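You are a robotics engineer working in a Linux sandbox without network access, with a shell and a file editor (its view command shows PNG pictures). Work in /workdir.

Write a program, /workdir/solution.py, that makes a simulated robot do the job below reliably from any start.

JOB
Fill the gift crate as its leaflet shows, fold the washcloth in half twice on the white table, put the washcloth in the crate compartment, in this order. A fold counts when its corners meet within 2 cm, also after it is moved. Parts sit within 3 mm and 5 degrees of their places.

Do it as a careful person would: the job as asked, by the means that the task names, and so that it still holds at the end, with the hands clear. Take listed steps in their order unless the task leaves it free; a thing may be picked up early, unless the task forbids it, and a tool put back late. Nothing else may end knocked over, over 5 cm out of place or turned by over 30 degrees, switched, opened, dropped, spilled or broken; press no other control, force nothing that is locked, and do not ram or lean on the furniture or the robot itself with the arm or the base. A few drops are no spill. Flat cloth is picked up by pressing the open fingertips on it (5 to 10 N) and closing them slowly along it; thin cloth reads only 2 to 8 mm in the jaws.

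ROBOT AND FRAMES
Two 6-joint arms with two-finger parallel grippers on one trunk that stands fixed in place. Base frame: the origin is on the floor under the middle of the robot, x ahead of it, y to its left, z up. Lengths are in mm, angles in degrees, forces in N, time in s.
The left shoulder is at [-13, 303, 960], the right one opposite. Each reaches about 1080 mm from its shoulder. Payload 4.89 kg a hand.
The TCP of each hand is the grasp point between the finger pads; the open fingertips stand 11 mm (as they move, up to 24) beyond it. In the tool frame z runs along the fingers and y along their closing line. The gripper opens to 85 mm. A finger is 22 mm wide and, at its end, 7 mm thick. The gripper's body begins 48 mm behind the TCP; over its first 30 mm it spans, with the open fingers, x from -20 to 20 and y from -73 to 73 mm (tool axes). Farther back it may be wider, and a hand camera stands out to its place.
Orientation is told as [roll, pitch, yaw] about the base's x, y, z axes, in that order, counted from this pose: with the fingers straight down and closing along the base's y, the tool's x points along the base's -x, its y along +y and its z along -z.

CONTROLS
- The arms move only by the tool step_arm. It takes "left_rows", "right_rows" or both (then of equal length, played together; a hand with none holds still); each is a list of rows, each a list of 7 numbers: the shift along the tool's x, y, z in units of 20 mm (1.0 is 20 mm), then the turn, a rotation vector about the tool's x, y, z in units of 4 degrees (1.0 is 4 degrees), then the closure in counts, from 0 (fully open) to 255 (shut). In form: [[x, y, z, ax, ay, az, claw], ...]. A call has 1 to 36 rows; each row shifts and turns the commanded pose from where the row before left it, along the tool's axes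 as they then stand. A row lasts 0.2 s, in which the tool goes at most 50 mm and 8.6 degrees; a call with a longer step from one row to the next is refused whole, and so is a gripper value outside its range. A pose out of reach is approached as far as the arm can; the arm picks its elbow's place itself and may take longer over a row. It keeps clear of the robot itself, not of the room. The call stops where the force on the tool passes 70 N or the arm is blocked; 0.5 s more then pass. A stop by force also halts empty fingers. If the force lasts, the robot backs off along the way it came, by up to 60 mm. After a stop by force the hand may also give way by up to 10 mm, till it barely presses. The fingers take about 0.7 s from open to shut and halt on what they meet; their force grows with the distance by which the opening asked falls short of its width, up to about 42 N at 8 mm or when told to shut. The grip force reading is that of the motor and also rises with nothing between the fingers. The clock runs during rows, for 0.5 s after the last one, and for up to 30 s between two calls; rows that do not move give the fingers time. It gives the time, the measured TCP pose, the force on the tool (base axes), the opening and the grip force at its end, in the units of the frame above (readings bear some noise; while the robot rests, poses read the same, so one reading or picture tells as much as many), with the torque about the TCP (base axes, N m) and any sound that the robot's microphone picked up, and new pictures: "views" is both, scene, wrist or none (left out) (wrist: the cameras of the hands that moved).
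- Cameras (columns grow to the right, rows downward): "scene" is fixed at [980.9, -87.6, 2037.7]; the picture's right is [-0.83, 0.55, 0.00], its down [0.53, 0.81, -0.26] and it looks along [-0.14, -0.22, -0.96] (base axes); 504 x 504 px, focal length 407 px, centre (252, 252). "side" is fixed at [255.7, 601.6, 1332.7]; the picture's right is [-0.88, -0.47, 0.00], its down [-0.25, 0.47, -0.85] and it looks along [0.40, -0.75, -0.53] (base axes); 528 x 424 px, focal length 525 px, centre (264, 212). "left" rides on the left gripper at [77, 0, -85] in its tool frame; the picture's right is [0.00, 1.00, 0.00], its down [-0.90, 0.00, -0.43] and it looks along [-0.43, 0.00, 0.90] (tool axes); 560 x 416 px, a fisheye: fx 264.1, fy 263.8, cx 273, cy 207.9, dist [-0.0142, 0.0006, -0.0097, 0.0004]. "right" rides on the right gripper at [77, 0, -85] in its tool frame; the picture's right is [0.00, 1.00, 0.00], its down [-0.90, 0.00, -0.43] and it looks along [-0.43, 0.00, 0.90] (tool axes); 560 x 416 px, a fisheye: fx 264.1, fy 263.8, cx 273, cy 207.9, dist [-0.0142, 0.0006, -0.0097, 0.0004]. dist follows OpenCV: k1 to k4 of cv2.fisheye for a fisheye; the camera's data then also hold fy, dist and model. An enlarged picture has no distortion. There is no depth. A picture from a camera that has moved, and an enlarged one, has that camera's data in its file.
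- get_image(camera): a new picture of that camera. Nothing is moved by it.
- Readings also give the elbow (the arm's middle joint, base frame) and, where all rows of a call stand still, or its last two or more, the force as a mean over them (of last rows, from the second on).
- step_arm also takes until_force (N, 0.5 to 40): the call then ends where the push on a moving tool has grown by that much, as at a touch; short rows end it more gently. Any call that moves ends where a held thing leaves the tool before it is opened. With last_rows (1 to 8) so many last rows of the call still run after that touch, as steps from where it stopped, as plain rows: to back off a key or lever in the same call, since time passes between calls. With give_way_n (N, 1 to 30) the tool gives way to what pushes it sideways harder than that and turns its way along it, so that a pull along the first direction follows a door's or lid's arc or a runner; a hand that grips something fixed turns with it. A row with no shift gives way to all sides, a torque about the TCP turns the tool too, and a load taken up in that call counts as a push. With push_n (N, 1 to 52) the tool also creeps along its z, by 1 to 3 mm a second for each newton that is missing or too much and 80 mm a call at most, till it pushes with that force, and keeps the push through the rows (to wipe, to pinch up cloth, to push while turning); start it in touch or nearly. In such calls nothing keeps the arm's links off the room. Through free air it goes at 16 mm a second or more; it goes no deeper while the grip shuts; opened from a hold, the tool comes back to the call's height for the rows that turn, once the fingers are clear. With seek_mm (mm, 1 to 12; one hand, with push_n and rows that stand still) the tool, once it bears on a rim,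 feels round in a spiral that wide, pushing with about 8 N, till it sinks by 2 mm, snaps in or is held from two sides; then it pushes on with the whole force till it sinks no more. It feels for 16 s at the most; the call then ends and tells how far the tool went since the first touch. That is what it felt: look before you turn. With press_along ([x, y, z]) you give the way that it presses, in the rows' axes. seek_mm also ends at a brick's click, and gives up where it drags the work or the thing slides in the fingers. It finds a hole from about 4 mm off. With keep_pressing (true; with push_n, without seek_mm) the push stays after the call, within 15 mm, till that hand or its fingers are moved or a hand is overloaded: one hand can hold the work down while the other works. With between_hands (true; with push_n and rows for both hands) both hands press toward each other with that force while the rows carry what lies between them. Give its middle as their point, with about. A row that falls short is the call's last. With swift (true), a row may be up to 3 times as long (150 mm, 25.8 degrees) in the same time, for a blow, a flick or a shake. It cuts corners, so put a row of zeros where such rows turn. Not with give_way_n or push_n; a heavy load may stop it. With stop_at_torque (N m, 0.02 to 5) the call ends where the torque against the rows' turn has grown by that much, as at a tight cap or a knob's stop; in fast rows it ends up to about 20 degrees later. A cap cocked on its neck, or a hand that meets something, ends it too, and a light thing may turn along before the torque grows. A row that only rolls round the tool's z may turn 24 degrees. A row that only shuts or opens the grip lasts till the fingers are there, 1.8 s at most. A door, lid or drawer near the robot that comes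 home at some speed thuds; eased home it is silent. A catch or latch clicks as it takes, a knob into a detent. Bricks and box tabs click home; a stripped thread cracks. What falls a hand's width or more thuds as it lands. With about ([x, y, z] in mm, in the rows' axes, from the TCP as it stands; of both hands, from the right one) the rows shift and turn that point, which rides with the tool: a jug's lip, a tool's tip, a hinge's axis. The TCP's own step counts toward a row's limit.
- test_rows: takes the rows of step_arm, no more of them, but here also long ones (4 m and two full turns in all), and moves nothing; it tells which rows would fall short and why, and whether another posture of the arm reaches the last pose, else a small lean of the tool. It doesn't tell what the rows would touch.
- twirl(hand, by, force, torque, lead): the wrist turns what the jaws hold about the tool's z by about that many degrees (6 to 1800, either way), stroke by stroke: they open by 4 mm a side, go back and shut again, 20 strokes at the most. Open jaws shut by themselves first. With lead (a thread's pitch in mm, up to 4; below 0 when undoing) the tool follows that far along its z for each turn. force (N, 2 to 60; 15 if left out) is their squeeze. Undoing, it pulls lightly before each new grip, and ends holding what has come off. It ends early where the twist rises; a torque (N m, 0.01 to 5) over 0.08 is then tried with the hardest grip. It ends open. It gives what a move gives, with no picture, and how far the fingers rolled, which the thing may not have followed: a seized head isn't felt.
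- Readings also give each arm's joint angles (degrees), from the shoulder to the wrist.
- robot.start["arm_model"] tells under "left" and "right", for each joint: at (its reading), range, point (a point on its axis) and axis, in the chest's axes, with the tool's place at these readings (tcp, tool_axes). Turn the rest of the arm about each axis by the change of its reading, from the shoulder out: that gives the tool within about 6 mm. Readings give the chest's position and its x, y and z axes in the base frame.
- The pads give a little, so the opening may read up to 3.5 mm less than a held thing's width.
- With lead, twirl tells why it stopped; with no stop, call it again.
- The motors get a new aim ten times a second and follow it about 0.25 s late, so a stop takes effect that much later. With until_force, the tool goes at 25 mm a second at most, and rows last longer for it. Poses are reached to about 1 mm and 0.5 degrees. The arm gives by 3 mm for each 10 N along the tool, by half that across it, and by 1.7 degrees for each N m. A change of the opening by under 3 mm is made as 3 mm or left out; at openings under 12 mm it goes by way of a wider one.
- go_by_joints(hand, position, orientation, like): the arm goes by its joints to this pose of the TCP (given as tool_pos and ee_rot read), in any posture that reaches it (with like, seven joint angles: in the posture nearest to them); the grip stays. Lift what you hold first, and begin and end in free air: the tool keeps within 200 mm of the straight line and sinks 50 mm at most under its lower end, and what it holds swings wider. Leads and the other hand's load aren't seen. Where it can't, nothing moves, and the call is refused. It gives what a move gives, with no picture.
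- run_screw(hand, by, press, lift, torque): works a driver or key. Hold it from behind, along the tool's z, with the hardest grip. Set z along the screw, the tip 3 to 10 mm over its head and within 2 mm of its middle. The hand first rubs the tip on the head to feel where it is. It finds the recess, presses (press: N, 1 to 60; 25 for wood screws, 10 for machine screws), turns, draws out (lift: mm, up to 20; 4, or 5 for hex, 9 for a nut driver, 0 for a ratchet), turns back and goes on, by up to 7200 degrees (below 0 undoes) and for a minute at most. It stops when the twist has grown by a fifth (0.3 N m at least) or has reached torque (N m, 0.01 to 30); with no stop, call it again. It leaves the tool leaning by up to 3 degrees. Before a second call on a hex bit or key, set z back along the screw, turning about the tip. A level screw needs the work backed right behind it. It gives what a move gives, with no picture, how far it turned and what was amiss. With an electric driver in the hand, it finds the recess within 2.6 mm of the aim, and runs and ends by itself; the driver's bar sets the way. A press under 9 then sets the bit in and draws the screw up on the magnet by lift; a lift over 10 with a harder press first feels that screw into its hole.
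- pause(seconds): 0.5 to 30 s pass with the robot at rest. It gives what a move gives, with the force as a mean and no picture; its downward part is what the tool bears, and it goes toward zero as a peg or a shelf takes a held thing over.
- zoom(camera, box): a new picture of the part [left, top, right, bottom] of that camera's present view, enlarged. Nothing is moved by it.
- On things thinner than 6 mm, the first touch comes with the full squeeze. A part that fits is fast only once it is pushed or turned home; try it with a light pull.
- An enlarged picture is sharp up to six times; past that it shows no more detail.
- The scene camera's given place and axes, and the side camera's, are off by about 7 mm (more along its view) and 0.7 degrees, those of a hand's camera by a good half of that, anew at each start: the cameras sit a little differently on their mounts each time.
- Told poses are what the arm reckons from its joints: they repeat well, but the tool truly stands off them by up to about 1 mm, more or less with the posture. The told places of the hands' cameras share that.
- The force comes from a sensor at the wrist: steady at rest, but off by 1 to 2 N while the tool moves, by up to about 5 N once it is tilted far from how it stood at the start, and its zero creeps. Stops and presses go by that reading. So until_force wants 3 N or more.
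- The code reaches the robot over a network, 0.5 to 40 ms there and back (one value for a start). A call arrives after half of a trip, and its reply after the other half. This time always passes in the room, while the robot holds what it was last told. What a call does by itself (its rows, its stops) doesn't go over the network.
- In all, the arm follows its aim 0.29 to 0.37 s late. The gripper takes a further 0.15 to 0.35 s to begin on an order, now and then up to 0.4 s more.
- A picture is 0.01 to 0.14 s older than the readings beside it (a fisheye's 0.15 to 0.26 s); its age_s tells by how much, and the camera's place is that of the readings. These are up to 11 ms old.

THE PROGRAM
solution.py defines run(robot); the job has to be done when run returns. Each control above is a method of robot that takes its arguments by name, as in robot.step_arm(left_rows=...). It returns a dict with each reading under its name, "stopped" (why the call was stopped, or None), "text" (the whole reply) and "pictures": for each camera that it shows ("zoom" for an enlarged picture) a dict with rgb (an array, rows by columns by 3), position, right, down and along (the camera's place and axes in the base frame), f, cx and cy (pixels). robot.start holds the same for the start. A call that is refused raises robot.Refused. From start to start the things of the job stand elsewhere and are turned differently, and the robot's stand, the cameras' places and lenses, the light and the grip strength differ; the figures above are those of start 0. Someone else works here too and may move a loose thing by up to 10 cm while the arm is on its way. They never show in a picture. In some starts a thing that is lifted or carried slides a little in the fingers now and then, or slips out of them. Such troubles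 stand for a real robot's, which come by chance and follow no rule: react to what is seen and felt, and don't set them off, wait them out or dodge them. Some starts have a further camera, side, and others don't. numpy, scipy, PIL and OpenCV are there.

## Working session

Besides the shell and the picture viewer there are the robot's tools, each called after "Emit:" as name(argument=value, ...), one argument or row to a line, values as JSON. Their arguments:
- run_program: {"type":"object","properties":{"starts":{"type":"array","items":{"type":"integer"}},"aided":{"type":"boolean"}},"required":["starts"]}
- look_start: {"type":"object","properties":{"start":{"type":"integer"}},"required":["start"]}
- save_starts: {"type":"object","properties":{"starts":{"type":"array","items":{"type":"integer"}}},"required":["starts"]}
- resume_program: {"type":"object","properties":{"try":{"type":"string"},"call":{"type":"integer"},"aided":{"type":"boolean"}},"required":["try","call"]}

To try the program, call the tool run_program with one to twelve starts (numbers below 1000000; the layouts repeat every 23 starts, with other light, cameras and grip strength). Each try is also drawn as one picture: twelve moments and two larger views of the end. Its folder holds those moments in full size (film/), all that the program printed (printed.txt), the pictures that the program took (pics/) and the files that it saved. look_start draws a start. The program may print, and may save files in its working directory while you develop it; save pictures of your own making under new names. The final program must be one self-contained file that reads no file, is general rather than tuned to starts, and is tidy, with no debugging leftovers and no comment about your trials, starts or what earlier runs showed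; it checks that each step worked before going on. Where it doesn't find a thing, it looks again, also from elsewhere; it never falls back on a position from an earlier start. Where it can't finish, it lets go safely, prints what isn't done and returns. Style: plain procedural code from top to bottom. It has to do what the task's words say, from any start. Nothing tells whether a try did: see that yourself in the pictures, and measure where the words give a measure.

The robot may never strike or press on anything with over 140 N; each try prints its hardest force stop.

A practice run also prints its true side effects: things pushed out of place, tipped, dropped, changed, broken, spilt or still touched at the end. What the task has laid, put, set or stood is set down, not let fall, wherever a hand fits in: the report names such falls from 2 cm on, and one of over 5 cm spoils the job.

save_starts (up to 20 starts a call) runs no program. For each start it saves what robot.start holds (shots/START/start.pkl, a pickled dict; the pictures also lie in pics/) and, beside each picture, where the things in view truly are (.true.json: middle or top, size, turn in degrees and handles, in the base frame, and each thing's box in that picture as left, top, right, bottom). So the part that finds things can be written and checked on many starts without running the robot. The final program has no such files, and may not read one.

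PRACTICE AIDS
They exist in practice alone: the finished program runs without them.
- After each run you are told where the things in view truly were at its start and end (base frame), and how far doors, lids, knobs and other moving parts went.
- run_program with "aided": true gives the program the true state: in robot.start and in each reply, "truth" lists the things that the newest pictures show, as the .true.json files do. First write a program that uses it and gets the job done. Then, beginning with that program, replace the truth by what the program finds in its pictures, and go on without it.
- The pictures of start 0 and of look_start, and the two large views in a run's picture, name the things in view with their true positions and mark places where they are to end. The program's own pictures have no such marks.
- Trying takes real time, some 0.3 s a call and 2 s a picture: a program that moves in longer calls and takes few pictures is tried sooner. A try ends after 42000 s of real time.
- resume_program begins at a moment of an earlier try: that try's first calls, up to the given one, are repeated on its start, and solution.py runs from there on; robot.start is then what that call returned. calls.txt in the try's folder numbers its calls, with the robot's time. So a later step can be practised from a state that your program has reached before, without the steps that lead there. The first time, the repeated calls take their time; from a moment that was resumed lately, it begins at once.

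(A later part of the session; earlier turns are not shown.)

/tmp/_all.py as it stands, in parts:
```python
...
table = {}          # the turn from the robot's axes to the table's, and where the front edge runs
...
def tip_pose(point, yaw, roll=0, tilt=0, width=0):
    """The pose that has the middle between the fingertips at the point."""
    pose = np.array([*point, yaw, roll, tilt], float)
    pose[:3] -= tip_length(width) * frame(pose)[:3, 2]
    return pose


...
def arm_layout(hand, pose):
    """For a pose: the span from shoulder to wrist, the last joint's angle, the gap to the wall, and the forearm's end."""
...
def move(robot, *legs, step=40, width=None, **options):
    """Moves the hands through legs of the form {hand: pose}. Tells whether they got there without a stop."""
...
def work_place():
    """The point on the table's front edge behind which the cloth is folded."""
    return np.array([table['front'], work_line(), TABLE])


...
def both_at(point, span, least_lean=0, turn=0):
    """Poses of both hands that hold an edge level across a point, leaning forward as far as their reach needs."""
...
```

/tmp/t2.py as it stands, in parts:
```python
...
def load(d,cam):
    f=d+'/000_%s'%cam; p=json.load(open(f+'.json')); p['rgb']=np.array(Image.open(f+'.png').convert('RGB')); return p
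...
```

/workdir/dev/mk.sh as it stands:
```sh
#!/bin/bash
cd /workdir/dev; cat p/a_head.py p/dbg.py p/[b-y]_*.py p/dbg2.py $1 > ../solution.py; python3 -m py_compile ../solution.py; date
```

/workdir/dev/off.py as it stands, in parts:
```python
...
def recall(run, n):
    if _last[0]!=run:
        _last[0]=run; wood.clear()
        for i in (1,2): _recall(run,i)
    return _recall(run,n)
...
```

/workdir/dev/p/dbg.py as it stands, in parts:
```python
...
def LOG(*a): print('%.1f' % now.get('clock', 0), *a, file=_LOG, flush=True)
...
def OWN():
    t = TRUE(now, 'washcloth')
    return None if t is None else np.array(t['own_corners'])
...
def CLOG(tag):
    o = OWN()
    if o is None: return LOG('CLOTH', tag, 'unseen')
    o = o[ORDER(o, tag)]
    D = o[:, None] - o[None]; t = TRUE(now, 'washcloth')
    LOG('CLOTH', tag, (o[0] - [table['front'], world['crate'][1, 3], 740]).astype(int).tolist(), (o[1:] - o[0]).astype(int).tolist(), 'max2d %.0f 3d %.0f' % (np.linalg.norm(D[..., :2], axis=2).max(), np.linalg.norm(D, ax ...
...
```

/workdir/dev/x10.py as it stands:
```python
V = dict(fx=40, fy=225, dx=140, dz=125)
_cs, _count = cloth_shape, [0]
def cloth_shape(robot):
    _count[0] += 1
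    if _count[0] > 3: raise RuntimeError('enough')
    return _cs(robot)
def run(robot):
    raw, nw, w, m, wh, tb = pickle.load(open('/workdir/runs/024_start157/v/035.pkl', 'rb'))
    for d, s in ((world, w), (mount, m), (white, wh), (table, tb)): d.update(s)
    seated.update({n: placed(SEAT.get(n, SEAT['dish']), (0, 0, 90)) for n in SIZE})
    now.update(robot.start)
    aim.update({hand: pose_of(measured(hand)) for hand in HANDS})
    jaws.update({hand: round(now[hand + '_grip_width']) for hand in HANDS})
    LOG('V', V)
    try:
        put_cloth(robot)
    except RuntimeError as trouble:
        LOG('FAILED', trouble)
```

```bash
cd /workdir/runs/025_start157; sed -E 's/\], \[[-0-9., ]+\], \[[-0-9., ]+\], \[[-0-9., ]+\], /] /g' log.txt | cut -c1-200
```

```text
316.4 V {'fx': 40, 'fy': 225, 'dx': 140, 'dz': 125}
318.7 move [('l', [815.1, -132.1, 983.4, -45.3, 0.0, 0.0] 84.8)]   
318.7 look 1 left
321.4 move [('l', [790.4, 40.1, 983.4, -45.3, 0.0, 0.0] 84.8)]   
321.4 look 2 left
321.4 oblong [276.2 265. ] 0.81
321.4 CLOTH SHAPE [331, 362, 19] [[-45, -164, -16], [-311, -149, -16], [-247, 112, -16]] max2d 346 3d 346 open 0.81 top 35.0
324.1 move [('l', [760.6, 116.7, 1000.0, -30.0, 0.0, 0.0] 84.8)]   
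328.7 move [('r', [652.0, -54.6, 844.4, 79.7, 0.0, 40.0] 70.4)]   
328.7 look 3 right
328.7 corner right c2 [1.3 0.1 1. ] merit -1.3 moved 3
332.0 move [('r', [653.6, -51.5, 799.9, 70.0, 0.0, 30.0] 44.5)]   
333.0 move [('r', [653.6, -51.5, 772.9, 70.0, 0.0, 30.0] 43.9)]   
339.0 pinched right [659.5 -40.7   8.2] tilt 30.0 yaw 70 4.3 
340.1 move [('r', [655.3, -52.0, 788.9, 69.9, -0.3, 30.4] 4.3)]   
343.1 move [('l', [715.4, 186.7, 842.3, -109.6, 0.0, 0.0] 70.0)]   
343.1 look 4 left
343.1 corner left c3 [-0.6  0.9  1. ] merit -1.0 moved 1
345.6 move [('l', [714.6, 187.4, 797.3, -108.3, 0.0, 0.0] 43.9)]   
346.7 move [('l', [714.6, 187.4, 770.3, -108.3, 0.0, 0.0] 43.9)]   
350.9 pinched left [715.3 187.    3. ] tilt 0.0 yaw -108 4.9 
352.7 move [('l', [715.2, 187.1, 787.0, -108.1, 0.1, 0.1] 4.3)]   
357.8 move [('l', [569.0, -101.4, 1024.0, -90.0, 0.0, 0.0] 4.3), ('r', [569.0, -325.1, 1024.0, 90.0, 0.0, 0.0] 4.3)]   
359.1 move [('l', [569.0, -89.8, 1024.0, -90.0, 0.0, 0.0] 4.3), ('r', [569.0, -336.8, 1024.0, 90.0, 0.0, 0.0] 4.3)]   
359.1 span 247 [2.1, -2.9, -1.2] [-2.6, 1.5, -0.3]
363.3 move [('l', [745.9, -89.8, 885.1, -90.0, 33.0, 0.0] 4.0), ('r', [745.9, -336.8, 885.1, 90.0, -33.0, 0.0] 4.3)]   
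363.3 CLOTH drawn [-10, 191, -46] [[-6, -272, 6], [143, -279, 180], [148, 0, 170]] max2d 315 3d 362 open 0.59 top 139.0
365.0 move [('l', [704.6, -89.8, 862.8, -90.0, 18.0, 0.0] 4.3), ('r', [704.6, -336.8, 862.8, 90.0, -18.0, 0.0] 4.3)]   
365.0 look 5 left
365.0 look 6 right
365.0 CLOTH top of arc [-21, -80, -40] [[111, -6, 151], [114, 272, 140], [11, 272, -7]] max2d 297 3d 336 open 0.45 top 116.0
365.0 free corners c0 [ 5.8  1.9 51. ] c1 [14.5  0.1 44. ] length 275
370.5 move [('l', [643.0, -104.2, 781.0, -90.5, 0.0, 0.0] 4.3), ('r', [640.9, -333.2, 781.0, 89.5, 0.0, 0.0] 4.3)]   
372.5 grip 50 [(50.4, 0.1, [0.2, 0.5, -0.4]), (50.0, 0.2, [-1.2, 0.1, -0.9])] 
373.7 move [('l', [642.2, -103.9, 805.7, -90.6, 0.0, 0.0] 50.4), ('r', [641.4, -334.2, 806.4, 89.3, -0.2, 0.0] 50.0)]   
374.8 move [('l', [642.2, -103.9, 865.0, -90.6, 0.0, 0.0] 50.4), ('r', [641.4, -334.2, 865.0, 89.3, -0.2, 0.0] 50.0)]   
378.2 move [('r', [163.9, -470.4, 1000.0, 30.0, 0.0, 0.0] 84.8)]   
380.2 move [('l', [797.2, -139.7, 983.4, -45.3, 0.0, 0.0] 85.1)]   
380.2 look 7 left
383.1 move [('l', [676.5, -227.5, 906.2, -45.3, 0.0, 0.0] 85.1)]   
383.1 look 8 left
383.1 oblong [121.9 291. ] 0.91
383.1 CLOTH SHAPE [-19, -78, -48] [[20, -7, 64], [13, 255, 55], [11, 271, 0]] max2d 279 3d 287 open 0.45 top 22.0
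386.9 move [('l', [760.6, 116.7, 1000.0, -30.0, 0.0, 0.0] 85.1)]   
390.3 move [('r', [631.6, -346.2, 843.2, 121.3, 0.0, -5.0] 70.0)]   
390.3 look 9 right
390.3 corner right c2 [ -8.2   3.4 -12. ] merit -2.6 moved 22
393.0 move [('r', [629.2, -336.1, 843.2, 97.5, 0.0, -5.0] 70.0)]   
393.0 look 10 right
393.0 corner right c2 [ -9.7   2.  -12. ] merit -2.4 moved 2
395.3 move [('r', [627.8, -343.2, 798.9, 87.0, 0.0, 10.0] 43.9)]   
396.4 move [('r', [627.8, -343.2, 771.9, 87.0, 0.0, 10.0] 43.9)]   
400.6 pinched right [ 629.1 -339.2    7.1] tilt 10.0 yaw 87 4.9 
401.6 move [('r', [628.9, -343.5, 790.7, 87.3, 0.0, 10.3] 4.9)]   
404.1 move [('l', [628.8, -89.8, 842.3, -90.6, 0.0, 0.0] 70.4)]   
404.1 look 11 left
404.1 corner left c0 [ 4.7 -0.2 50. ] merit -2.5 moved 3
406.5 move [('l', [628.0, -88.7, 797.3, -97.7, 0.0, 0.0] 44.5)]   
407.5 move [('l', [628.0, -88.7, 770.3, -97.7, 0.0, 0.0] 44.5)]   
412.4 pinched left [628.4 -88.4   5.5] tilt 0.0 yaw -98 4.0 
413.4 move [('l', [628.2, -88.3, 789.5, -97.6, 0.5, 0.1] 4.0)]   
416.4 move [('l', [569.0, -94.8, 1024.0, -90.0, 0.0, 0.0] 4.0), ('r', [569.0, -331.8, 1024.0, 90.0, 0.0, 0.0] 4.9)]   
417.5 move [('l', [569.0, -89.8, 1024.0, -90.0, 0.0, 0.0] 4.0), ('r', [569.0, -336.8, 1024.0, 90.0, 0.0, 0.0] 4.9)]   
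417.5 span 247 [0.1, 0.0, -0.2] [-1.3, -0.2, -0.9]
421.9 move [('l', [745.9, -89.8, 885.1, -90.0, 33.0, 0.0] 4.0), ('r', [745.9, -336.8, 885.1, 90.0, -33.0, 0.0] 4.3)]   
421.9 CLOTH drawn [-19, -84, -37] [[156, 0, 163], [158, 259, 163], [3, 270, -5]] max2d 311 3d 353 open 0.58 top 140.0
423.6 move [('l', [704.6, -89.8, 862.8, -90.0, 18.0, 0.0] 4.0), ('r', [704.6, -336.8, 862.8, 90.0, -18.0, 0.0] 4.3)]   
423.6 look 12 left
423.6 look 13 right
423.6 CLOTH top of arc [-22, -84, -37] [[114, 0, 138], [114, 259, 138], [9, 270, -6]] max2d 291 3d 325 open 0.47 top 116.0
423.6 free corners c0 [ 6.4  3.3 47. ] c1 [15.2  1.1 41. ] length 273
428.2 move [('l', [641.0, -107.4, 781.0, -90.0, 0.0, 0.0] 3.6), ('r', [640.8, -336.4, 781.0, 90.0, 0.0, 0.0] 4.3)]   
430.2 grip 50 [(50.4, 0.1, [0.2, 0.1, -0.3]), (50.0, 0.0, [-0.5, 0.0, -0.1])] 
431.5 move [('l', [641.3, -106.8, 806.1, -90.0, -0.3, -0.2] 50.4), ('r', [640.5, -336.5, 806.3, 89.8, 0.0, -0.1] 50.0)]   
432.5 move [('l', [641.3, -106.8, 865.0, -90.0, -0.3, -0.2] 50.4), ('r', [640.5, -336.5, 865.0, 89.8, 0.0, -0.1] 50.0)]   
436.6 move [('r', [163.9, -470.4, 1000.0, 30.0, 0.0, 0.0] 85.1)]   
438.6 move [('l', [820.3, -112.8, 983.4, -45.3, 0.0, 0.0] 85.1)]   
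438.6 look 14 left
441.9 move [('l', [679.1, -226.4, 906.2, -45.3, 0.0, 0.0] 85.1)]   
441.9 look 15 left
441.9 oblong [126.4 286. ] 0.90
441.9 CLOTH SHAPE [-22, -83, -40] [[18, 5, 52], [22, 251, 49], [11, 268, -6]] max2d 269 3d 270 open 0.46 top 23.0
445.9 move [('l', [760.6, 116.7, 1000.0, -30.0, 0.0, 0.0] 85.1)]   
450.1 move [('r', [703.0, -341.8, 845.0, 150.2, 0.0, -25.0] 70.0)]   
450.1 look 16 right
450.1 corner right c2 [109.   -8.7  -8. ] merit -1.5 moved 11
452.7 move [('r', [697.8, -333.5, 799.8, 159.1, 0.0, -35.0] 43.9)]   
454.6 move [('r', [697.8, -333.5, 772.8, 159.1, 0.0, -35.0] 43.9)]   
458.9 pinched right [ 711.1 -336.3   11.1] tilt -35.0 yaw 159 7.6 
459.9 move [('r', [698.1, -331.5, 790.7, 159.5, -0.2, -35.3] 7.6)]   
462.4 move [('l', [626.5, -93.8, 842.3, -85.9, 0.0, 0.0] 70.4)]   
462.4 look 17 left
462.4 corner left c0 [ 2.1  3.9 49. ] merit -2.2 moved 8
464.8 move [('l', [626.9, -101.1, 797.3, -84.0, 0.0, 0.0] 44.5)]   
465.8 move [('l', [626.9, -101.1, 770.3, -84.0, 0.0, 0.0] 44.5)]   
471.4 pinched left [ 628.7 -102.     6.7] tilt 0.0 yaw -84 3.2 
472.5 move [('l', [628.7, -101.9, 790.7, -84.2, 0.0, 0.2] 2.9)]   
476.9 move [('l', [569.0, -94.8, 1024.0, -90.0, 0.0, 0.0] 2.3), ('r', [569.0, -331.8, 1024.0, 90.0, 0.0, 0.0] 6.8)]   
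477.9 move [('l', [569.0, -89.8, 1024.0, -90.0, 0.0, 0.0] 2.3), ('r', [569.0, -336.8, 1024.0, 90.0, 0.0, 0.0] 6.8)]   
477.9 span 247 [0.0, -0.1, -0.8] [-1.2, -0.3, -0.8]
482.2 move [('l', [745.9, -89.8, 885.1, -90.0, 33.0, 0.0] 2.3), ('r', [745.9, -336.8, 885.1, 90.0, -33.0, 0.0] 6.5)]   
482.2 CLOTH drawn [149, -60, 11] [[-60, -13, 82], [-19, 231, 128], [-155, 146, -8]] max2d 249 3d 265 open 0.4 top 143.0
484.0 move [('l', [704.6, -89.8, 862.8, -90.0, 18.0, 0.0] 2.3), ('r', [704.6, -336.8, 862.8, 90.0, -18.0, 0.0] 6.5)]   
484.0 look 18 left
484.0 look 19 right
484.0 CLOTH top of arc [143, -68, 18] [[-104, -3, 61], [-55, 237, 98], [-150, 154, -15]] max2d 247 3d 263 open 0.36 top 122.0
484.0 LAID FLAT False True
488.0 move [('l', [705.9, -89.8, 785.1, -90.0, 33.0, 0.0] 2.3), ('r', [705.9, -336.8, 785.1, 90.0, -33.0, 0.0] 5.9)]   
489.8 grip 50 [(49.7, 0.0, [0.4, 0.0, 1.5]), (50.4, 0.1, [-1.4, 0.2, -0.2])] 
491.1 move [('l', [705.8, -89.8, 809.8, -90.1, 32.7, -0.2] 49.7), ('r', [705.3, -336.7, 810.7, 90.0, -32.7, -0.1] 50.4)]   
492.1 move [('l', [705.8, -89.8, 865.0, -90.1, 32.7, -0.2] 49.7), ('r', [705.3, -336.7, 865.0, 90.0, -32.7, -0.1] 50.4)]   
495.7 move [('r', [163.9, -470.4, 1000.0, 30.0, 0.0, 0.0] 85.1)]   
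495.7 FAILED enough
```

View /workdir/runs/025_start157/film.png

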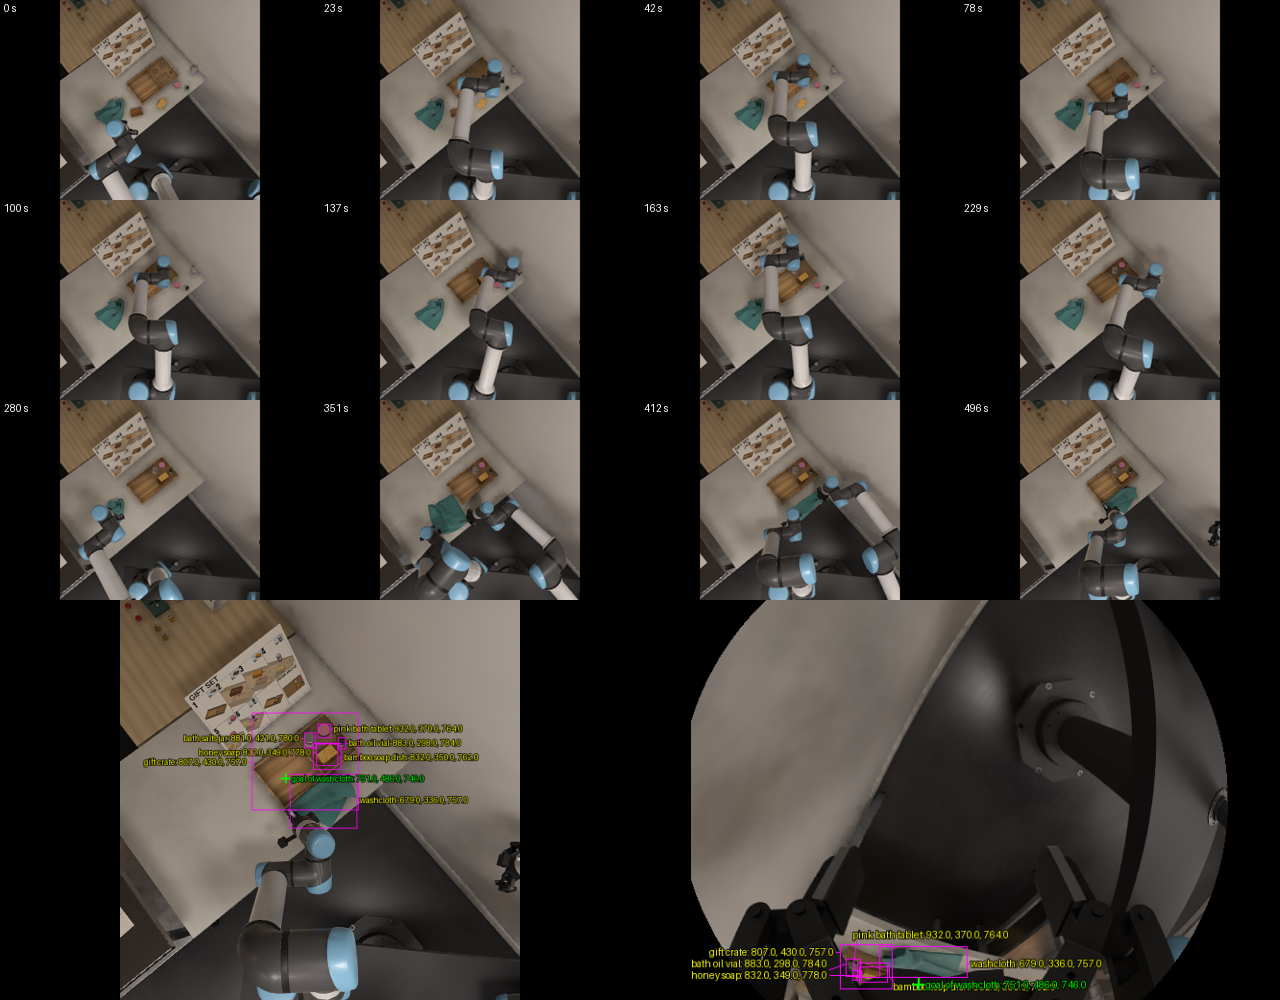

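```bash
cd /workdir/dev; python3 - <<'E'
s=open('x10.py').read().replace('> 3:','> 4:')
s+='''
_df, _swept = draw_flat, []
def draw_flat(robot):
    if not _swept:
        front = work_place()
        span = _df(robot)
        for dx, dz in ((140, 150), (140, 170), (140, 190), (160, 135), (160, 155), (160, 175)):
            way = ((60, 200, 0), (-50, 260, 0), (-50, 50, 0), (40, 40, 10), (dx, dz, 33))
            move(robot, *[both_at(front + [x, 0, z], span, lean) for x, z, lean in way], step=25)
            CLOG('SW %d %d' % (dx, dz))
            move(robot, *[both_at(front + [x, 0, z], span, lean) for x, z, lean in ((dx, 85, 25), (93, 100, 10))], step=20)
            CLOG('SWtop')
            o = OWN(); o = o[np.argsort(o[:, 2])[:2]].mean(0) - [table['front'], 0, 740]
            _swept.append((np.hypot(o[0] + 24, o[2] + 6), dx, dz))
        _, V['dx'], V['dz'] = min(_swept)
        LOG('BEST', sorted(_swept))
        way = ((60, 200, 0), (-50, 260, 0), (-50, 50, 0), (40, 40, 10), (V['dx'], V['dz'], 33))
        move(robot, *[both_at(front + [x, 0, z], span, lean) for x, z, lean in way], step=25)
        return span
    return _df(robot)
'''
open('x11.py','w').write(s)
E
./mk.sh x11.py
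```

```text
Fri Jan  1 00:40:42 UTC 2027
```

Emit:
resume_program(
  try="024_start157",
  call=167,
  aided=true,
)

```text
start 157: the program ran to its end; ended at 594 s after 146 calls; force stops 0; side effects: none; picture: runs/026_start157/film.png
truly, at the start (base frame, mm): bamboo soap dish middle [548.0, 523.0, 750.0], turned -69.0 degrees; honey soap middle [631.0, 343.0, 752.0], turned 154.0 degrees; bath salts jar middle [909.0, 123.0, 768.0], turned 155.0 degrees; pink bath tablet middle [789.0, 239.0, 752.0], turned -50.0 degrees; bath oil vial middle [765.0, 163.0, 772.0], turned 3.0 degrees; washcloth middle [541.0, 700.0, 755.0], its own corners [[603.0, 754.0, 747.0], [639.0, 664.0, 743.0], [397.0, 668.0, 743.0], [512.0, 841.0, 743.0]], 43% lying open; white table top [744.0, 642.0, 740.0], turned -45.0 degrees; crate compartment top [751.0, 486.0, 746.0], turned -45.0 degrees
truly, at the end (base frame, mm): bamboo soap dish middle [832.0, 350.0, 762.0], turned -45.0 degrees; honey soap middle [832.0, 349.0, 778.0], turned 135.0 degrees; bath salts jar middle [881.0, 421.0, 780.0], turned -170.0 degrees; pink bath tablet middle [932.0, 370.0, 764.0], turned -78.0 degrees; bath oil vial middle [883.0, 298.0, 784.0], turned -29.0 degrees; washcloth middle [681.0, 342.0, 753.0], its own corners [[575.0, 482.0, 748.0], [591.0, 336.0, 748.0], [771.0, 206.0, 745.0], [788.0, 325.0, 791.0]], 38% lying open; white table top [744.0, 642.0, 740.0], turned -45.0 degrees; crate compartment top [751.0, 486.0, 746.0], turned -45.0 degrees; gift crate middle [807.0, 430.0, 757.0], turned -45.0 degrees
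```

```bash
cd /workdir/runs/026_start157; sed -E 's/\], \[[-0-9., ]+\], \[[-0-9., ]+\], \[[-0-9., ]+\], /] /g' log.txt | cut -c1-200 | awk '/span/{f=1} f' | grep -v -E "look|grip"
```

```text
356.1 span 247 [2.0, -2.7, -1.0] [-2.0, 2.0, 0.0]
360.5 move [('l', [745.9, -89.8, 885.1, -90.0, 33.0, 0.0] 4.3), ('r', [745.9, -336.8, 885.1, 90.0, -33.0, 0.0] 4.3)]   
367.1 move [('l', [745.9, -89.8, 910.1, -90.0, 33.0, 0.0] 4.3), ('r', [745.9, -336.8, 910.1, 90.0, -33.0, 0.0] 4.3)]   
367.1 CLOTH SW 140 150 [27, 193, 3] [[0, -275, 5], [106, -281, 156], [113, -4, 147]] max2d 301 3d 339 open 0.47 top 164.0
369.2 move [('l', [704.6, -89.8, 862.8, -90.0, 18.0, 0.0] 4.3), ('r', [704.6, -336.8, 862.8, 90.0, -18.0, 0.0] 4.3)]   
369.2 CLOTH SWtop [27, 193, 3] [[0, -275, 5], [61, -281, 108], [66, -3, 96]] max2d 288 3d 307 open 0.48 top 116.0
375.9 move [('l', [745.9, -89.8, 930.1, -90.0, 33.0, 0.0] 4.3), ('r', [745.9, -336.8, 930.1, 90.0, -33.0, 0.0] 4.3)]   
375.9 CLOTH SW 140 170 [50, 193, 3] [[0, -273, 4], [82, -281, 175], [89, -3, 167]] max2d 293 3d 341 open 0.36 top 184.0
378.2 move [('l', [704.6, -89.8, 862.8, -90.0, 18.0, 0.0] 4.3), ('r', [704.6, -336.8, 862.8, 90.0, -18.0, 0.0] 4.3)]   
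378.2 CLOTH SWtop [50, 193, 3] [[0, -273, 4], [39, -280, 108], [42, -3, 97]] max2d 284 3d 303 open 0.38 top 116.0
384.8 move [('l', [745.9, -89.8, 950.1, -90.0, 33.0, 0.0] 4.3), ('r', [745.9, -336.8, 950.1, 90.0, -33.0, 0.0] 4.3)]   
384.8 CLOTH SW 140 190 [82, 194, 3] [[-6, -275, 4], [49, -281, 194], [57, -3, 185]] max2d 286 3d 346 open 0.28 top 203.0
387.3 move [('l', [704.6, -89.8, 862.8, -90.0, 18.0, 0.0] 4.3), ('r', [704.6, -336.8, 862.8, 90.0, -18.0, 0.0] 4.3)]   
387.3 CLOTH SWtop [82, 194, 3] [[-6, -275, 4], [7, -281, 107], [10, -3, 97]] max2d 281 3d 301 open 0.28 top 116.0
393.7 move [('l', [765.2, -89.8, 894.7, -90.0, 35.0, 0.0] 4.3), ('r', [765.2, -336.8, 894.7, 90.0, -35.0, 0.0] 4.3)]   
393.7 CLOTH SW 160 135 [26, 191, 3] [[3, -276, 4], [126, -279, 140], [133, -2, 130]] max2d 307 3d 338 open 0.54 top 148.0
395.8 move [('l', [704.6, -89.8, 862.8, -90.0, 18.0, 0.0] 4.3), ('r', [704.6, -336.8, 862.8, 90.0, -18.0, 0.0] 4.3)]   
395.8 CLOTH SWtop [26, 191, 3] [[3, -276, 4], [63, -279, 108], [65, -2, 97]] max2d 287 3d 306 open 0.46 top 117.0
402.6 move [('l', [764.5, -89.8, 914.2, -90.0, 37.0, 0.0] 4.3), ('r', [764.5, -336.8, 914.2, 90.0, -37.0, 0.0] 4.3)]   
402.6 CLOTH SW 160 155 [51, 193, 3] [[-1, -275, 4], [101, -281, 160], [108, -3, 151]] max2d 299 3d 339 open 0.45 top 169.0
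404.9 move [('l', [704.6, -89.8, 862.8, -90.0, 18.0, 0.0] 4.3), ('r', [704.6, -336.8, 862.8, 90.0, -18.0, 0.0] 4.3)]   
404.9 CLOTH SWtop [51, 193, 3] [[-1, -275, 4], [37, -280, 107], [43, -3, 96]] max2d 283 3d 303 open 0.39 top 116.0
411.8 move [('l', [764.5, -89.8, 934.2, -90.0, 37.0, 0.0] 4.3), ('r', [764.5, -336.8, 934.2, 90.0, -37.0, 0.0] 4.3)]   
411.8 CLOTH SW 160 175 [72, 193, 3] [[-2, -275, 4], [80, -281, 179], [87, -4, 171]] max2d 292 3d 343 open 0.37 top 188.0
414.3 move [('l', [704.6, -89.8, 862.8, -90.0, 18.0, 0.0] 4.3), ('r', [704.6, -336.8, 862.8, 90.0, -18.0, 0.0] 4.3)]   
414.3 CLOTH SWtop [69, 192, 3] [[-1, -274, 4], [19, -280, 107], [24, -1, 96]] max2d 281 3d 301 open 0.32 top 115.0
414.3 BEST [(np.float64(52.016265799231356), 140, 150), (np.float64(53.27704380455024), 160, 135), (np.float64(75.23756639877664), 160, 155), (np.float64(75.58382280504372), 140, 170), (np.float64(93.
420.8 move [('l', [745.9, -89.8, 910.1, -90.0, 33.0, 0.0] 4.3), ('r', [745.9, -336.8, 910.1, 90.0, -33.0, 0.0] 4.3)]   
420.8 CLOTH drawn [24, 191, 3] [[0, -275, 5], [108, -279, 156], [114, -2, 146]] max2d 300 3d 338 open 0.47 top 165.0
422.8 move [('l', [704.6, -89.8, 862.8, -90.0, 18.0, 0.0] 4.3), ('r', [704.6, -336.8, 862.8, 90.0, -18.0, 0.0] 4.3)]   
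422.8 CLOTH top of arc [25, -83, 8] [[63, -4, 101], [67, 273, 91], [0, 275, -5]] max2d 287 3d 306 open 0.48 top 115.0
422.8 free corners c0 [-0.7  1.4  1. ] c1 [-0.5  1.3 -4. ] length 275
427.5 move [('l', [669.7, -104.7, 780.9, -89.8, 6.0, 0.0] 4.3), ('r', [670.6, -333.7, 780.9, 90.2, -6.0, 0.0] 4.3)]   
430.8 move [('l', [670.0, -104.8, 806.7, -89.8, 6.3, -0.1] 49.7), ('r', [671.5, -334.0, 806.0, 90.1, -6.2, -0.3] 50.0)]   
431.8 move [('l', [670.0, -104.8, 865.0, -89.8, 6.3, -0.1] 49.7), ('r', [671.1, -334.0, 865.0, 90.1, -6.2, -0.3] 50.0)]   
435.4 move [('r', [163.9, -470.4, 1000.0, 30.0, 0.0, 0.0] 84.8)]   
437.4 move [('l', [797.2, -139.7, 983.4, -45.3, 0.0, 0.0] 85.1)]   
441.2 move [('l', [707.3, -226.0, 906.2, -45.3, 0.0, 0.0] 85.1)]   
441.2 oblong [137.  292.6] 0.92
441.2 CLOTH SHAPE [4, -76, 6] [[4, 0, 5], [34, 253, 4], [21, 269, -3]] max2d 270 3d 270 open 0.48 top 34.0
443.5 move [('r', [163.9, -470.4, 1000.0, 30.0, 0.0, 0.0] 84.8)]   
445.5 move [('l', [704.9, -87.4, 880.0, -5.0, -10.0, 0.0] 50.4)]   
446.8 move [('l', [704.9, -87.4, 843.5, -5.0, -10.0, 0.0] 50.4)]   
449.2 move [('l', [704.3, -90.6, 803.5, -5.0, -10.0, 0.0] 50.4)]   
450.4 move [('l', [704.3, -90.6, 776.5, -5.0, -10.0, 0.0] 50.4)]   
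454.2 pinched left [ 703.2 -115.     9. ] tilt 0.0 yaw -5 6.8 
455.3 move [('l', [703.6, -110.8, 792.6, -4.9, -10.1, -0.1] 5.9)]   
458.3 move [('l', [690.9, -261.0, 851.5, -5.0, 0.0, 0.0] 5.9)]   
458.3 CLOTH arc2 [4, -76, 6] [[5, 0, 5], [25, 94, 109], [5, 95, 76]] max2d 97 3d 146 open 0.29 top 116.0
458.3 seen [0.7 4.9 0. ] c1 [-1.5 -6.2 -6. ]
461.4 move [('l', [687.1, -312.8, 790.0, -5.0, 0.0, 0.0] 5.9)]   
465.3 move [('l', [686.5, -312.2, 815.6, -5.4, 0.4, 0.2] 40.0)]   
466.3 move [('l', [686.5, -312.2, 865.0, -5.4, 0.4, 0.2] 40.0)]   
467.4 move [('r', [163.9, -470.4, 1000.0, 30.0, 0.0, 0.0] 84.8)]   
469.4 move [('l', [820.3, -112.8, 983.4, -45.3, 0.0, 0.0] 85.1)]   
472.8 move [('l', [694.8, -289.6, 906.2, -45.3, 0.0, 0.0] 85.1)]   
472.8 oblong [140.  166.2] 0.91
472.8 CLOTH SHAPE [3, -78, 5] [[3, -4, 4], [16, 6, 28], [3, 46, 29]] max2d 51 3d 57 open 0.28 top 49.0
476.9 move [('l', [760.6, 116.7, 1000.0, -30.0, 0.0, 0.0] 85.1)]   
480.1 move [('r', [640.5, -337.7, 844.4, 103.9, 0.0, -15.0] 70.0)]   
480.1 corner right c1 [ 1.   0.3 -1. ] merit -1.9 moved 16
482.8 move [('r', [639.5, -319.0, 799.4, 97.7, 0.0, -40.0] 43.9)]   
484.1 move [('r', [639.5, -319.0, 772.4, 97.7, 0.0, -40.0] 43.6)]   
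490.4 pinched right [ 642.5 -334.    16. ] tilt -40.0 yaw 98 7.2 
491.4 move [('r', [640.4, -318.8, 794.4, 97.5, -0.2, -40.0] 5.9)]   
494.0 move [('r', [612.2, -312.8, 792.9, 97.5, 0.0, 25.0] 5.2)]   
496.6 move [('l', [641.6, -234.9, 881.2, -60.0, 0.0, 0.0] 85.1)]   
496.6 CLOTH pulled [-32, -68, -30] [[20, 38, 52], [26, 16, 75], [3, 48, 104]] max2d 49 3d 115 open 0.25 top 74.0
499.8 move [('l', [609.3, -204.6, 842.3, -98.1, 0.0, 0.0] 70.4)]   
499.8 corner left c0 [  3.7 100.7 -70. ] merit -1.4 moved 1
502.2 move [('l', [607.7, -205.2, 797.3, -102.4, 0.0, 0.0] 44.5)]   
503.3 move [('l', [607.7, -205.2, 770.3, -102.4, 0.0, 0.0] 44.8)]   
507.3 pinched left [ 609.3 -207.     5.9] tilt 0.0 yaw -102 6.5 
509.0 move [('l', [609.2, -206.9, 789.9, -102.5, 0.2, 0.2] 4.9)]   
512.0 move [('l', [569.0, -113.3, 1024.0, -90.0, 0.0, 0.0] 4.3), ('r', [569.0, -313.3, 1024.0, 90.0, 0.0, 0.0] 5.2)]   
513.7 move [('l', [569.0, -89.8, 1024.0, -90.0, 0.0, 0.0] 4.3), ('r', [569.0, -336.8, 1024.0, 90.0, 0.0, 0.0] 5.2)]   
513.7 span 247 [1.6, -1.2, -0.9] [-2.0, 1.1, -1.0]
518.2 move [('l', [745.9, -89.8, 910.1, -90.0, 33.0, 0.0] 4.3), ('r', [745.9, -336.8, 910.1, 90.0, -33.0, 0.0] 5.2)]   
518.2 CLOTH drawn [138, 129, 3] [[2, -197, 136], [-10, -205, 164], [-58, 3, 152]] max2d 214 3d 263 open 0.2 top 171.0
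520.2 move [('l', [704.6, -89.8, 862.8, -90.0, 18.0, 0.0] 4.3), ('r', [704.6, -336.8, 862.8, 90.0, -18.0, 0.0] 5.2)]   
520.2 CLOTH top of arc [93, -68, 89] [[-7, -8, 32], [-59, 196, 34], [18, 177, -82]] max2d 211 3d 219 open 0.24 top 129.0
520.2 LAID FLAT False True
524.1 move [('l', [705.9, -89.8, 785.1, -90.0, 33.0, 0.0] 4.3), ('r', [705.9, -336.8, 785.1, 90.0, -33.0, 0.0] 5.2)]   
527.2 move [('l', [705.7, -90.0, 810.1, -89.8, 32.7, 0.5] 50.4), ('r', [705.1, -336.3, 810.3, 90.0, -32.7, 0.0] 49.7)]   
528.2 move [('l', [705.7, -90.0, 865.0, -89.8, 32.7, 0.5] 50.4), ('r', [705.1, -336.3, 865.0, 90.0, -32.7, 0.0] 49.7)]   
532.0 move [('r', [163.9, -470.4, 1000.0, 30.0, 0.0, 0.0] 85.1)]   
534.2 move [('l', [814.1, -118.3, 983.4, -45.3, 0.0, 0.0] 85.1)]   
534.2 oblong [126.6 285.9] 0.65
534.2 CLOTH SHAPE [110, -86, 16] [[14, 14, -3], [-88, 221, -13], [3, 199, -13]] max2d 239 3d 239 open 0.33 top 38.0
537.8 move [('l', [760.6, 116.7, 1000.0, -30.0, 0.0, 0.0] 85.1)]   
541.9 move [('r', [655.2, -288.2, 844.4, 64.6, 0.0, 15.0] 70.4)]   
541.9 corner right c2 [-83.9  88.3 -12. ] merit -4.6 moved 24
545.0 move [('r', [664.2, -269.2, 844.8, 59.4, 0.0, 20.0] 70.4)]   
545.0 corner right c2 [-85.2  85.1 -12. ] merit -3.7 moved 3
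547.5 move [('r', [663.0, -272.2, 799.8, 59.8, 0.0, 20.0] 44.5)]   
548.8 move [('r', [663.0, -272.2, 772.8, 59.8, 0.0, 20.0] 44.5)]   
553.0 pinched right [ 667.6 -266.7   10.2] tilt 20.0 yaw 60 8.5 
554.0 move [('r', [663.4, -273.6, 792.8, 59.9, -0.5, 19.6] 7.9)]   
556.5 move [('r', [656.5, -326.6, 787.3, 59.9, 0.0, 25.0] 7.9)]   
558.8 move [('l', [649.5, -177.7, 881.2, -60.0, 0.0, 0.0] 85.1)]   
558.8 CLOTH pulled [97, -128, 16] [[5, 16, 2], [-99, 198, -13], [5, 207, -13]] max2d 222 3d 222 open 0.31 top 46.0
561.3 move [('l', [640.3, -196.0, 842.3, -44.3, 0.0, 0.0] 70.4)]   
561.3 corner left c0 [0.8 1.6 1. ] merit -0.8 moved 0
563.7 move [('l', [640.4, -195.5, 797.3, -42.8, 0.0, 0.0] 44.5)]   
564.7 move [('l', [640.4, -195.5, 770.3, -42.8, 0.0, 0.0] 44.5)]   
570.0 pinched left [ 640.8 -196.3    5.6] tilt 0.0 yaw -43 4.0 
571.0 move [('l', [640.8, -196.2, 789.6, -42.6, -0.1, 0.2] 4.0)]   
574.2 move [('l', [569.0, -113.3, 1024.0, -90.0, 0.0, 0.0] 4.0), ('r', [569.0, -313.3, 1024.0, 90.0, 0.0, 0.0] 7.9)]   
575.9 move [('l', [569.0, -89.8, 1024.0, -90.0, 0.0, 0.0] 4.0), ('r', [569.0, -336.8, 1024.0, 90.0, 0.0, 0.0] 7.9)]   
575.9 span 247 [0.3, -0.5, -0.2] [-1.0, 0.1, -0.4]
580.3 move [('l', [745.9, -89.8, 910.1, -90.0, 33.0, 0.0] 4.0), ('r', [745.9, -336.8, 910.1, 90.0, -33.0, 0.0] 7.6)]   
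580.3 CLOTH drawn [179, -127, 56] [[35, 71, 57], [-37, 326, 90], [-144, 212, -48]] max2d 328 3d 340 open 0.35 top 163.0
582.4 move [('l', [704.6, -89.8, 862.8, -90.0, 18.0, 0.0] 4.0), ('r', [704.6, -336.8, 862.8, 90.0, -18.0, 0.0] 7.6)]   
582.4 CLOTH top of arc [79, -127, 5] [[83, 70, 45], [14, 324, 90], [-43, 213, 3]] max2d 325 3d 337 open 0.29 top 115.0
582.4 LAID FLAT False False
586.3 move [('l', [705.9, -89.8, 785.1, -90.0, 33.0, 0.0] 3.6), ('r', [705.9, -336.8, 785.1, 90.0, -33.0, 0.0] 7.6)]   
589.4 move [('l', [704.9, -89.7, 810.8, -90.1, 32.6, -0.1] 50.0), ('r', [705.7, -336.9, 810.9, 90.2, -32.5, 0.0] 49.7)]   
590.4 move [('l', [704.9, -89.7, 865.0, -90.1, 32.6, -0.1] 50.0), ('r', [705.7, -336.9, 865.0, 90.2, -32.5, 0.0] 49.7)]   
594.1 move [('r', [163.9, -470.4, 1000.0, 30.0, 0.0, 0.0] 85.1)]   
594.1 FAILED enough
```

```bash
cd /workdir/dev; cat > /tmp/a.py <<'E'
exec(open('/workdir/dev/off.py').read())
v=recall('024_start157',35); table['front']=620
for wl in (-213,0,60,96):
  print('line',wl)
  for x,z,span in ((20,230,230),(-50,260,247),(-50,50,247),(40,40,247),(120,160,247),(140,150,247),(140,100,247),(120,100,247),(84,55,229),(54,17,229)):
    out=[]
    for yaw in (0,):
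      for lean in range(0,90,2):
        p=tip_pose(np.array([620+x,wl-span/2,740+z]),90+yaw,-lean)
        if arm_layout('right',p)[0]<795: break
      out.append((lean,arm_layout('right',p)[0].round(),arm_layout('right',p)[3].round()))
    for lean in range(0,90,2):
        q=tip_pose(np.array([620+x,wl+span/2,740+z]),-90,0)
    print('  ',x,z,out,'left span',arm_layout('left',q)[0].round(), arm_layout('left',tip_pose(np.array([620+x,wl+span/2,740+z]),-90,out[0][0]))[0].round())
E
python3 /tmp/a.py; python3 - <<'E'
import pickle
s=pickle.load(open('/workdir/shots/19/start.pkl','rb'))
for j in s['arm_model']['right']['joints'] if 'joints' in s['arm_model']['right'] else [s['arm_model']['right']]: print(j)
E
```

```text
line -213
   20 230 [(8, np.float64(793.0), array([ 486., -446., 1220.]))] left span 439.0 412.0
   -50 260 [(0, np.float64(778.0), array([ 450., -453., 1266.]))] left span 422.0 422.0
   -50 50 [(0, np.float64(722.0), array([ 450., -453., 1056.]))] left span 305.0 305.0
   40 40 [(4, np.float64(792.0), array([ 523., -454., 1038.]))] left span 359.0 345.0
   120 160 [(26, np.float64(791.0), array([ 514., -455., 1096.]))] left span 458.0 360.0
   140 150 [(30, np.float64(794.0), array([ 521., -456., 1071.]))] left span 468.0 356.0
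   140 100 [(30, np.float64(788.0), array([ 521., -456., 1021.]))] left span 449.0 343.0
   120 100 [(24, np.float64(791.0), array([ 521., -455., 1043.]))] left span 434.0 347.0
   84 55 [(14, np.float64(792.0), array([ 525., -447., 1029.]))] left span 400.0 351.0
   54 17 [(6, np.float64(795.0), array([ 529., -447., 1011.]))] left span 371.0 351.0
line 0
   20 230 [(14, np.float64(792.0), array([ 493., -259., 1204.]))] left span 342.0 281.0
   -50 260 [(2, np.float64(794.0), array([ 474., -267., 1262.]))] left span 331.0 324.0
   -50 50 [(0, np.float64(749.0), array([ 483., -267., 1056.]))] left span 159.0 159.0
   40 40 [(10, np.float64(790.0), array([ 528., -266., 1025.]))] left span 234.0 184.0
   120 160 [(32, np.float64(795.0), array([ 527., -265., 1073.]))] left span 362.0 205.0
   140 150 [(38, np.float64(794.0), array([ 530., -264., 1038.]))] left span 374.0 191.0
   140 100 [(38, np.float64(790.0), array([ 530., -264.,  988.]))] left span 350.0 177.0
   120 100 [(30, np.float64(795.0), array([ 533., -265., 1021.]))] left span 332.0 188.0
   84 55 [(20, np.float64(795.0), array([ 533., -257., 1011.]))] left span 284.0 188.0
   54 17 [(14, np.float64(788.0), array([ 527., -258.,  991.]))] left span 244.0 177.0
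line 60
   20 230 [(18, np.float64(791.0), array([ 488., -204., 1193.]))] left span 329.0 251.0
   -50 260 [(6, np.float64(791.0), array([ 467., -213., 1254.]))] left span 322.0 302.0
   -50 50 [(0, np.float64(766.0), array([ 494., -212., 1056.]))] left span 138.0 138.0
   40 40 [(14, np.float64(790.0), array([ 521., -211., 1014.]))] left span 216.0 142.0
   120 160 [(38, np.float64(792.0), array([ 520., -209., 1049.]))] left span 350.0 155.0
   140 150 [(44, np.float64(795.0), array([ 526., -208., 1012.]))] left span 361.0 142.0
   140 100 [(44, np.float64(793.0), array([ 526., -208.,  962.]))] left span 337.0 131.0
   120 100 [(36, np.float64(793.0), array([ 525., -209.,  997.]))] left span 318.0 138.0
   84 55 [(26, np.float64(790.0), array([ 522., -202.,  991.]))] left span 267.0 135.0
   54 17 [(18, np.float64(789.0), array([ 521., -203.,  979.]))] left span 224.0 133.0
line 96
   20 230 [(20, np.float64(794.0), array([ 487., -170., 1187.]))] left span 325.0 240.0
   -50 260 [(8, np.float64(793.0), array([ 465., -180., 1250.]))] left span 319.0 295.0
   -50 50 [(0, np.float64(778.0), array([ 500., -179., 1056.]))] left span 131.0 131.0
   40 40 [(16, np.float64(793.0), array([ 519., -178., 1009.]))] left span 210.0 123.0
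   120 160 [(42, np.float64(793.0), array([ 516., -174., 1032.]))] left span 346.0 126.0
   140 150 [(50, np.float64(795.0), array([ 521., -172.,  985.]))] left span 357.0 107.0
   140 100 [(50, np.float64(795.0), array([ 521., -172.,  935.]))] left span 333.0 105.0
   120 100 [(40, np.float64(794.0), array([ 521., -175.,  980.]))] left span 314.0 111.0
   84 55 [(30, np.float64(790.0), array([ 515., -168.,  976.]))] left span 261.0 105.0
   54 17 [(20, np.float64(794.0), array([ 519., -169.,  973.]))] left span 218.0 113.0
{'at': [-27.09, -39.61, 0.0, 133.12, 93.51, 90.07, -27.09], 'range': [[-170.0, 170.0], [-95.0, 112.0], [0.0, 0.0], [2.0, 164.0], [-66.0, 273.0], [-170.0, 170.0], [-175.0, 175.0]], 'point': [[60.0, -420.0, 0.0], [122.9, -297.1, 0.0], [122.9, -297.1, 0.0], [-178.0, -290.4, 327.4], [170.3, -468.6, 303.4], [228.1, -355.5, 303.4], [317.1, -401.1, 203.4]], 'axis': [[0.0, 0.0, 1.0], [0.4554, 0.8903, 0.0], [0.0, 0.0, 0.0], [0.4554, 0.8903, 0.0], [-0.4554, -0.8903, 0.0], [-0.8903, 0.4554, -0.0001], [-0.0005, -0.0011, -1.0]], 'slides': [False, False, False, False, False, False, False], 'tcp': [317.0, -401.3, 61.4], 'tool_axes': [[-1.0, 0.0, 0.0005], [0.0, 1.0, -0.0011], [-0.0005, -0.0011, -1.0]]}
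```

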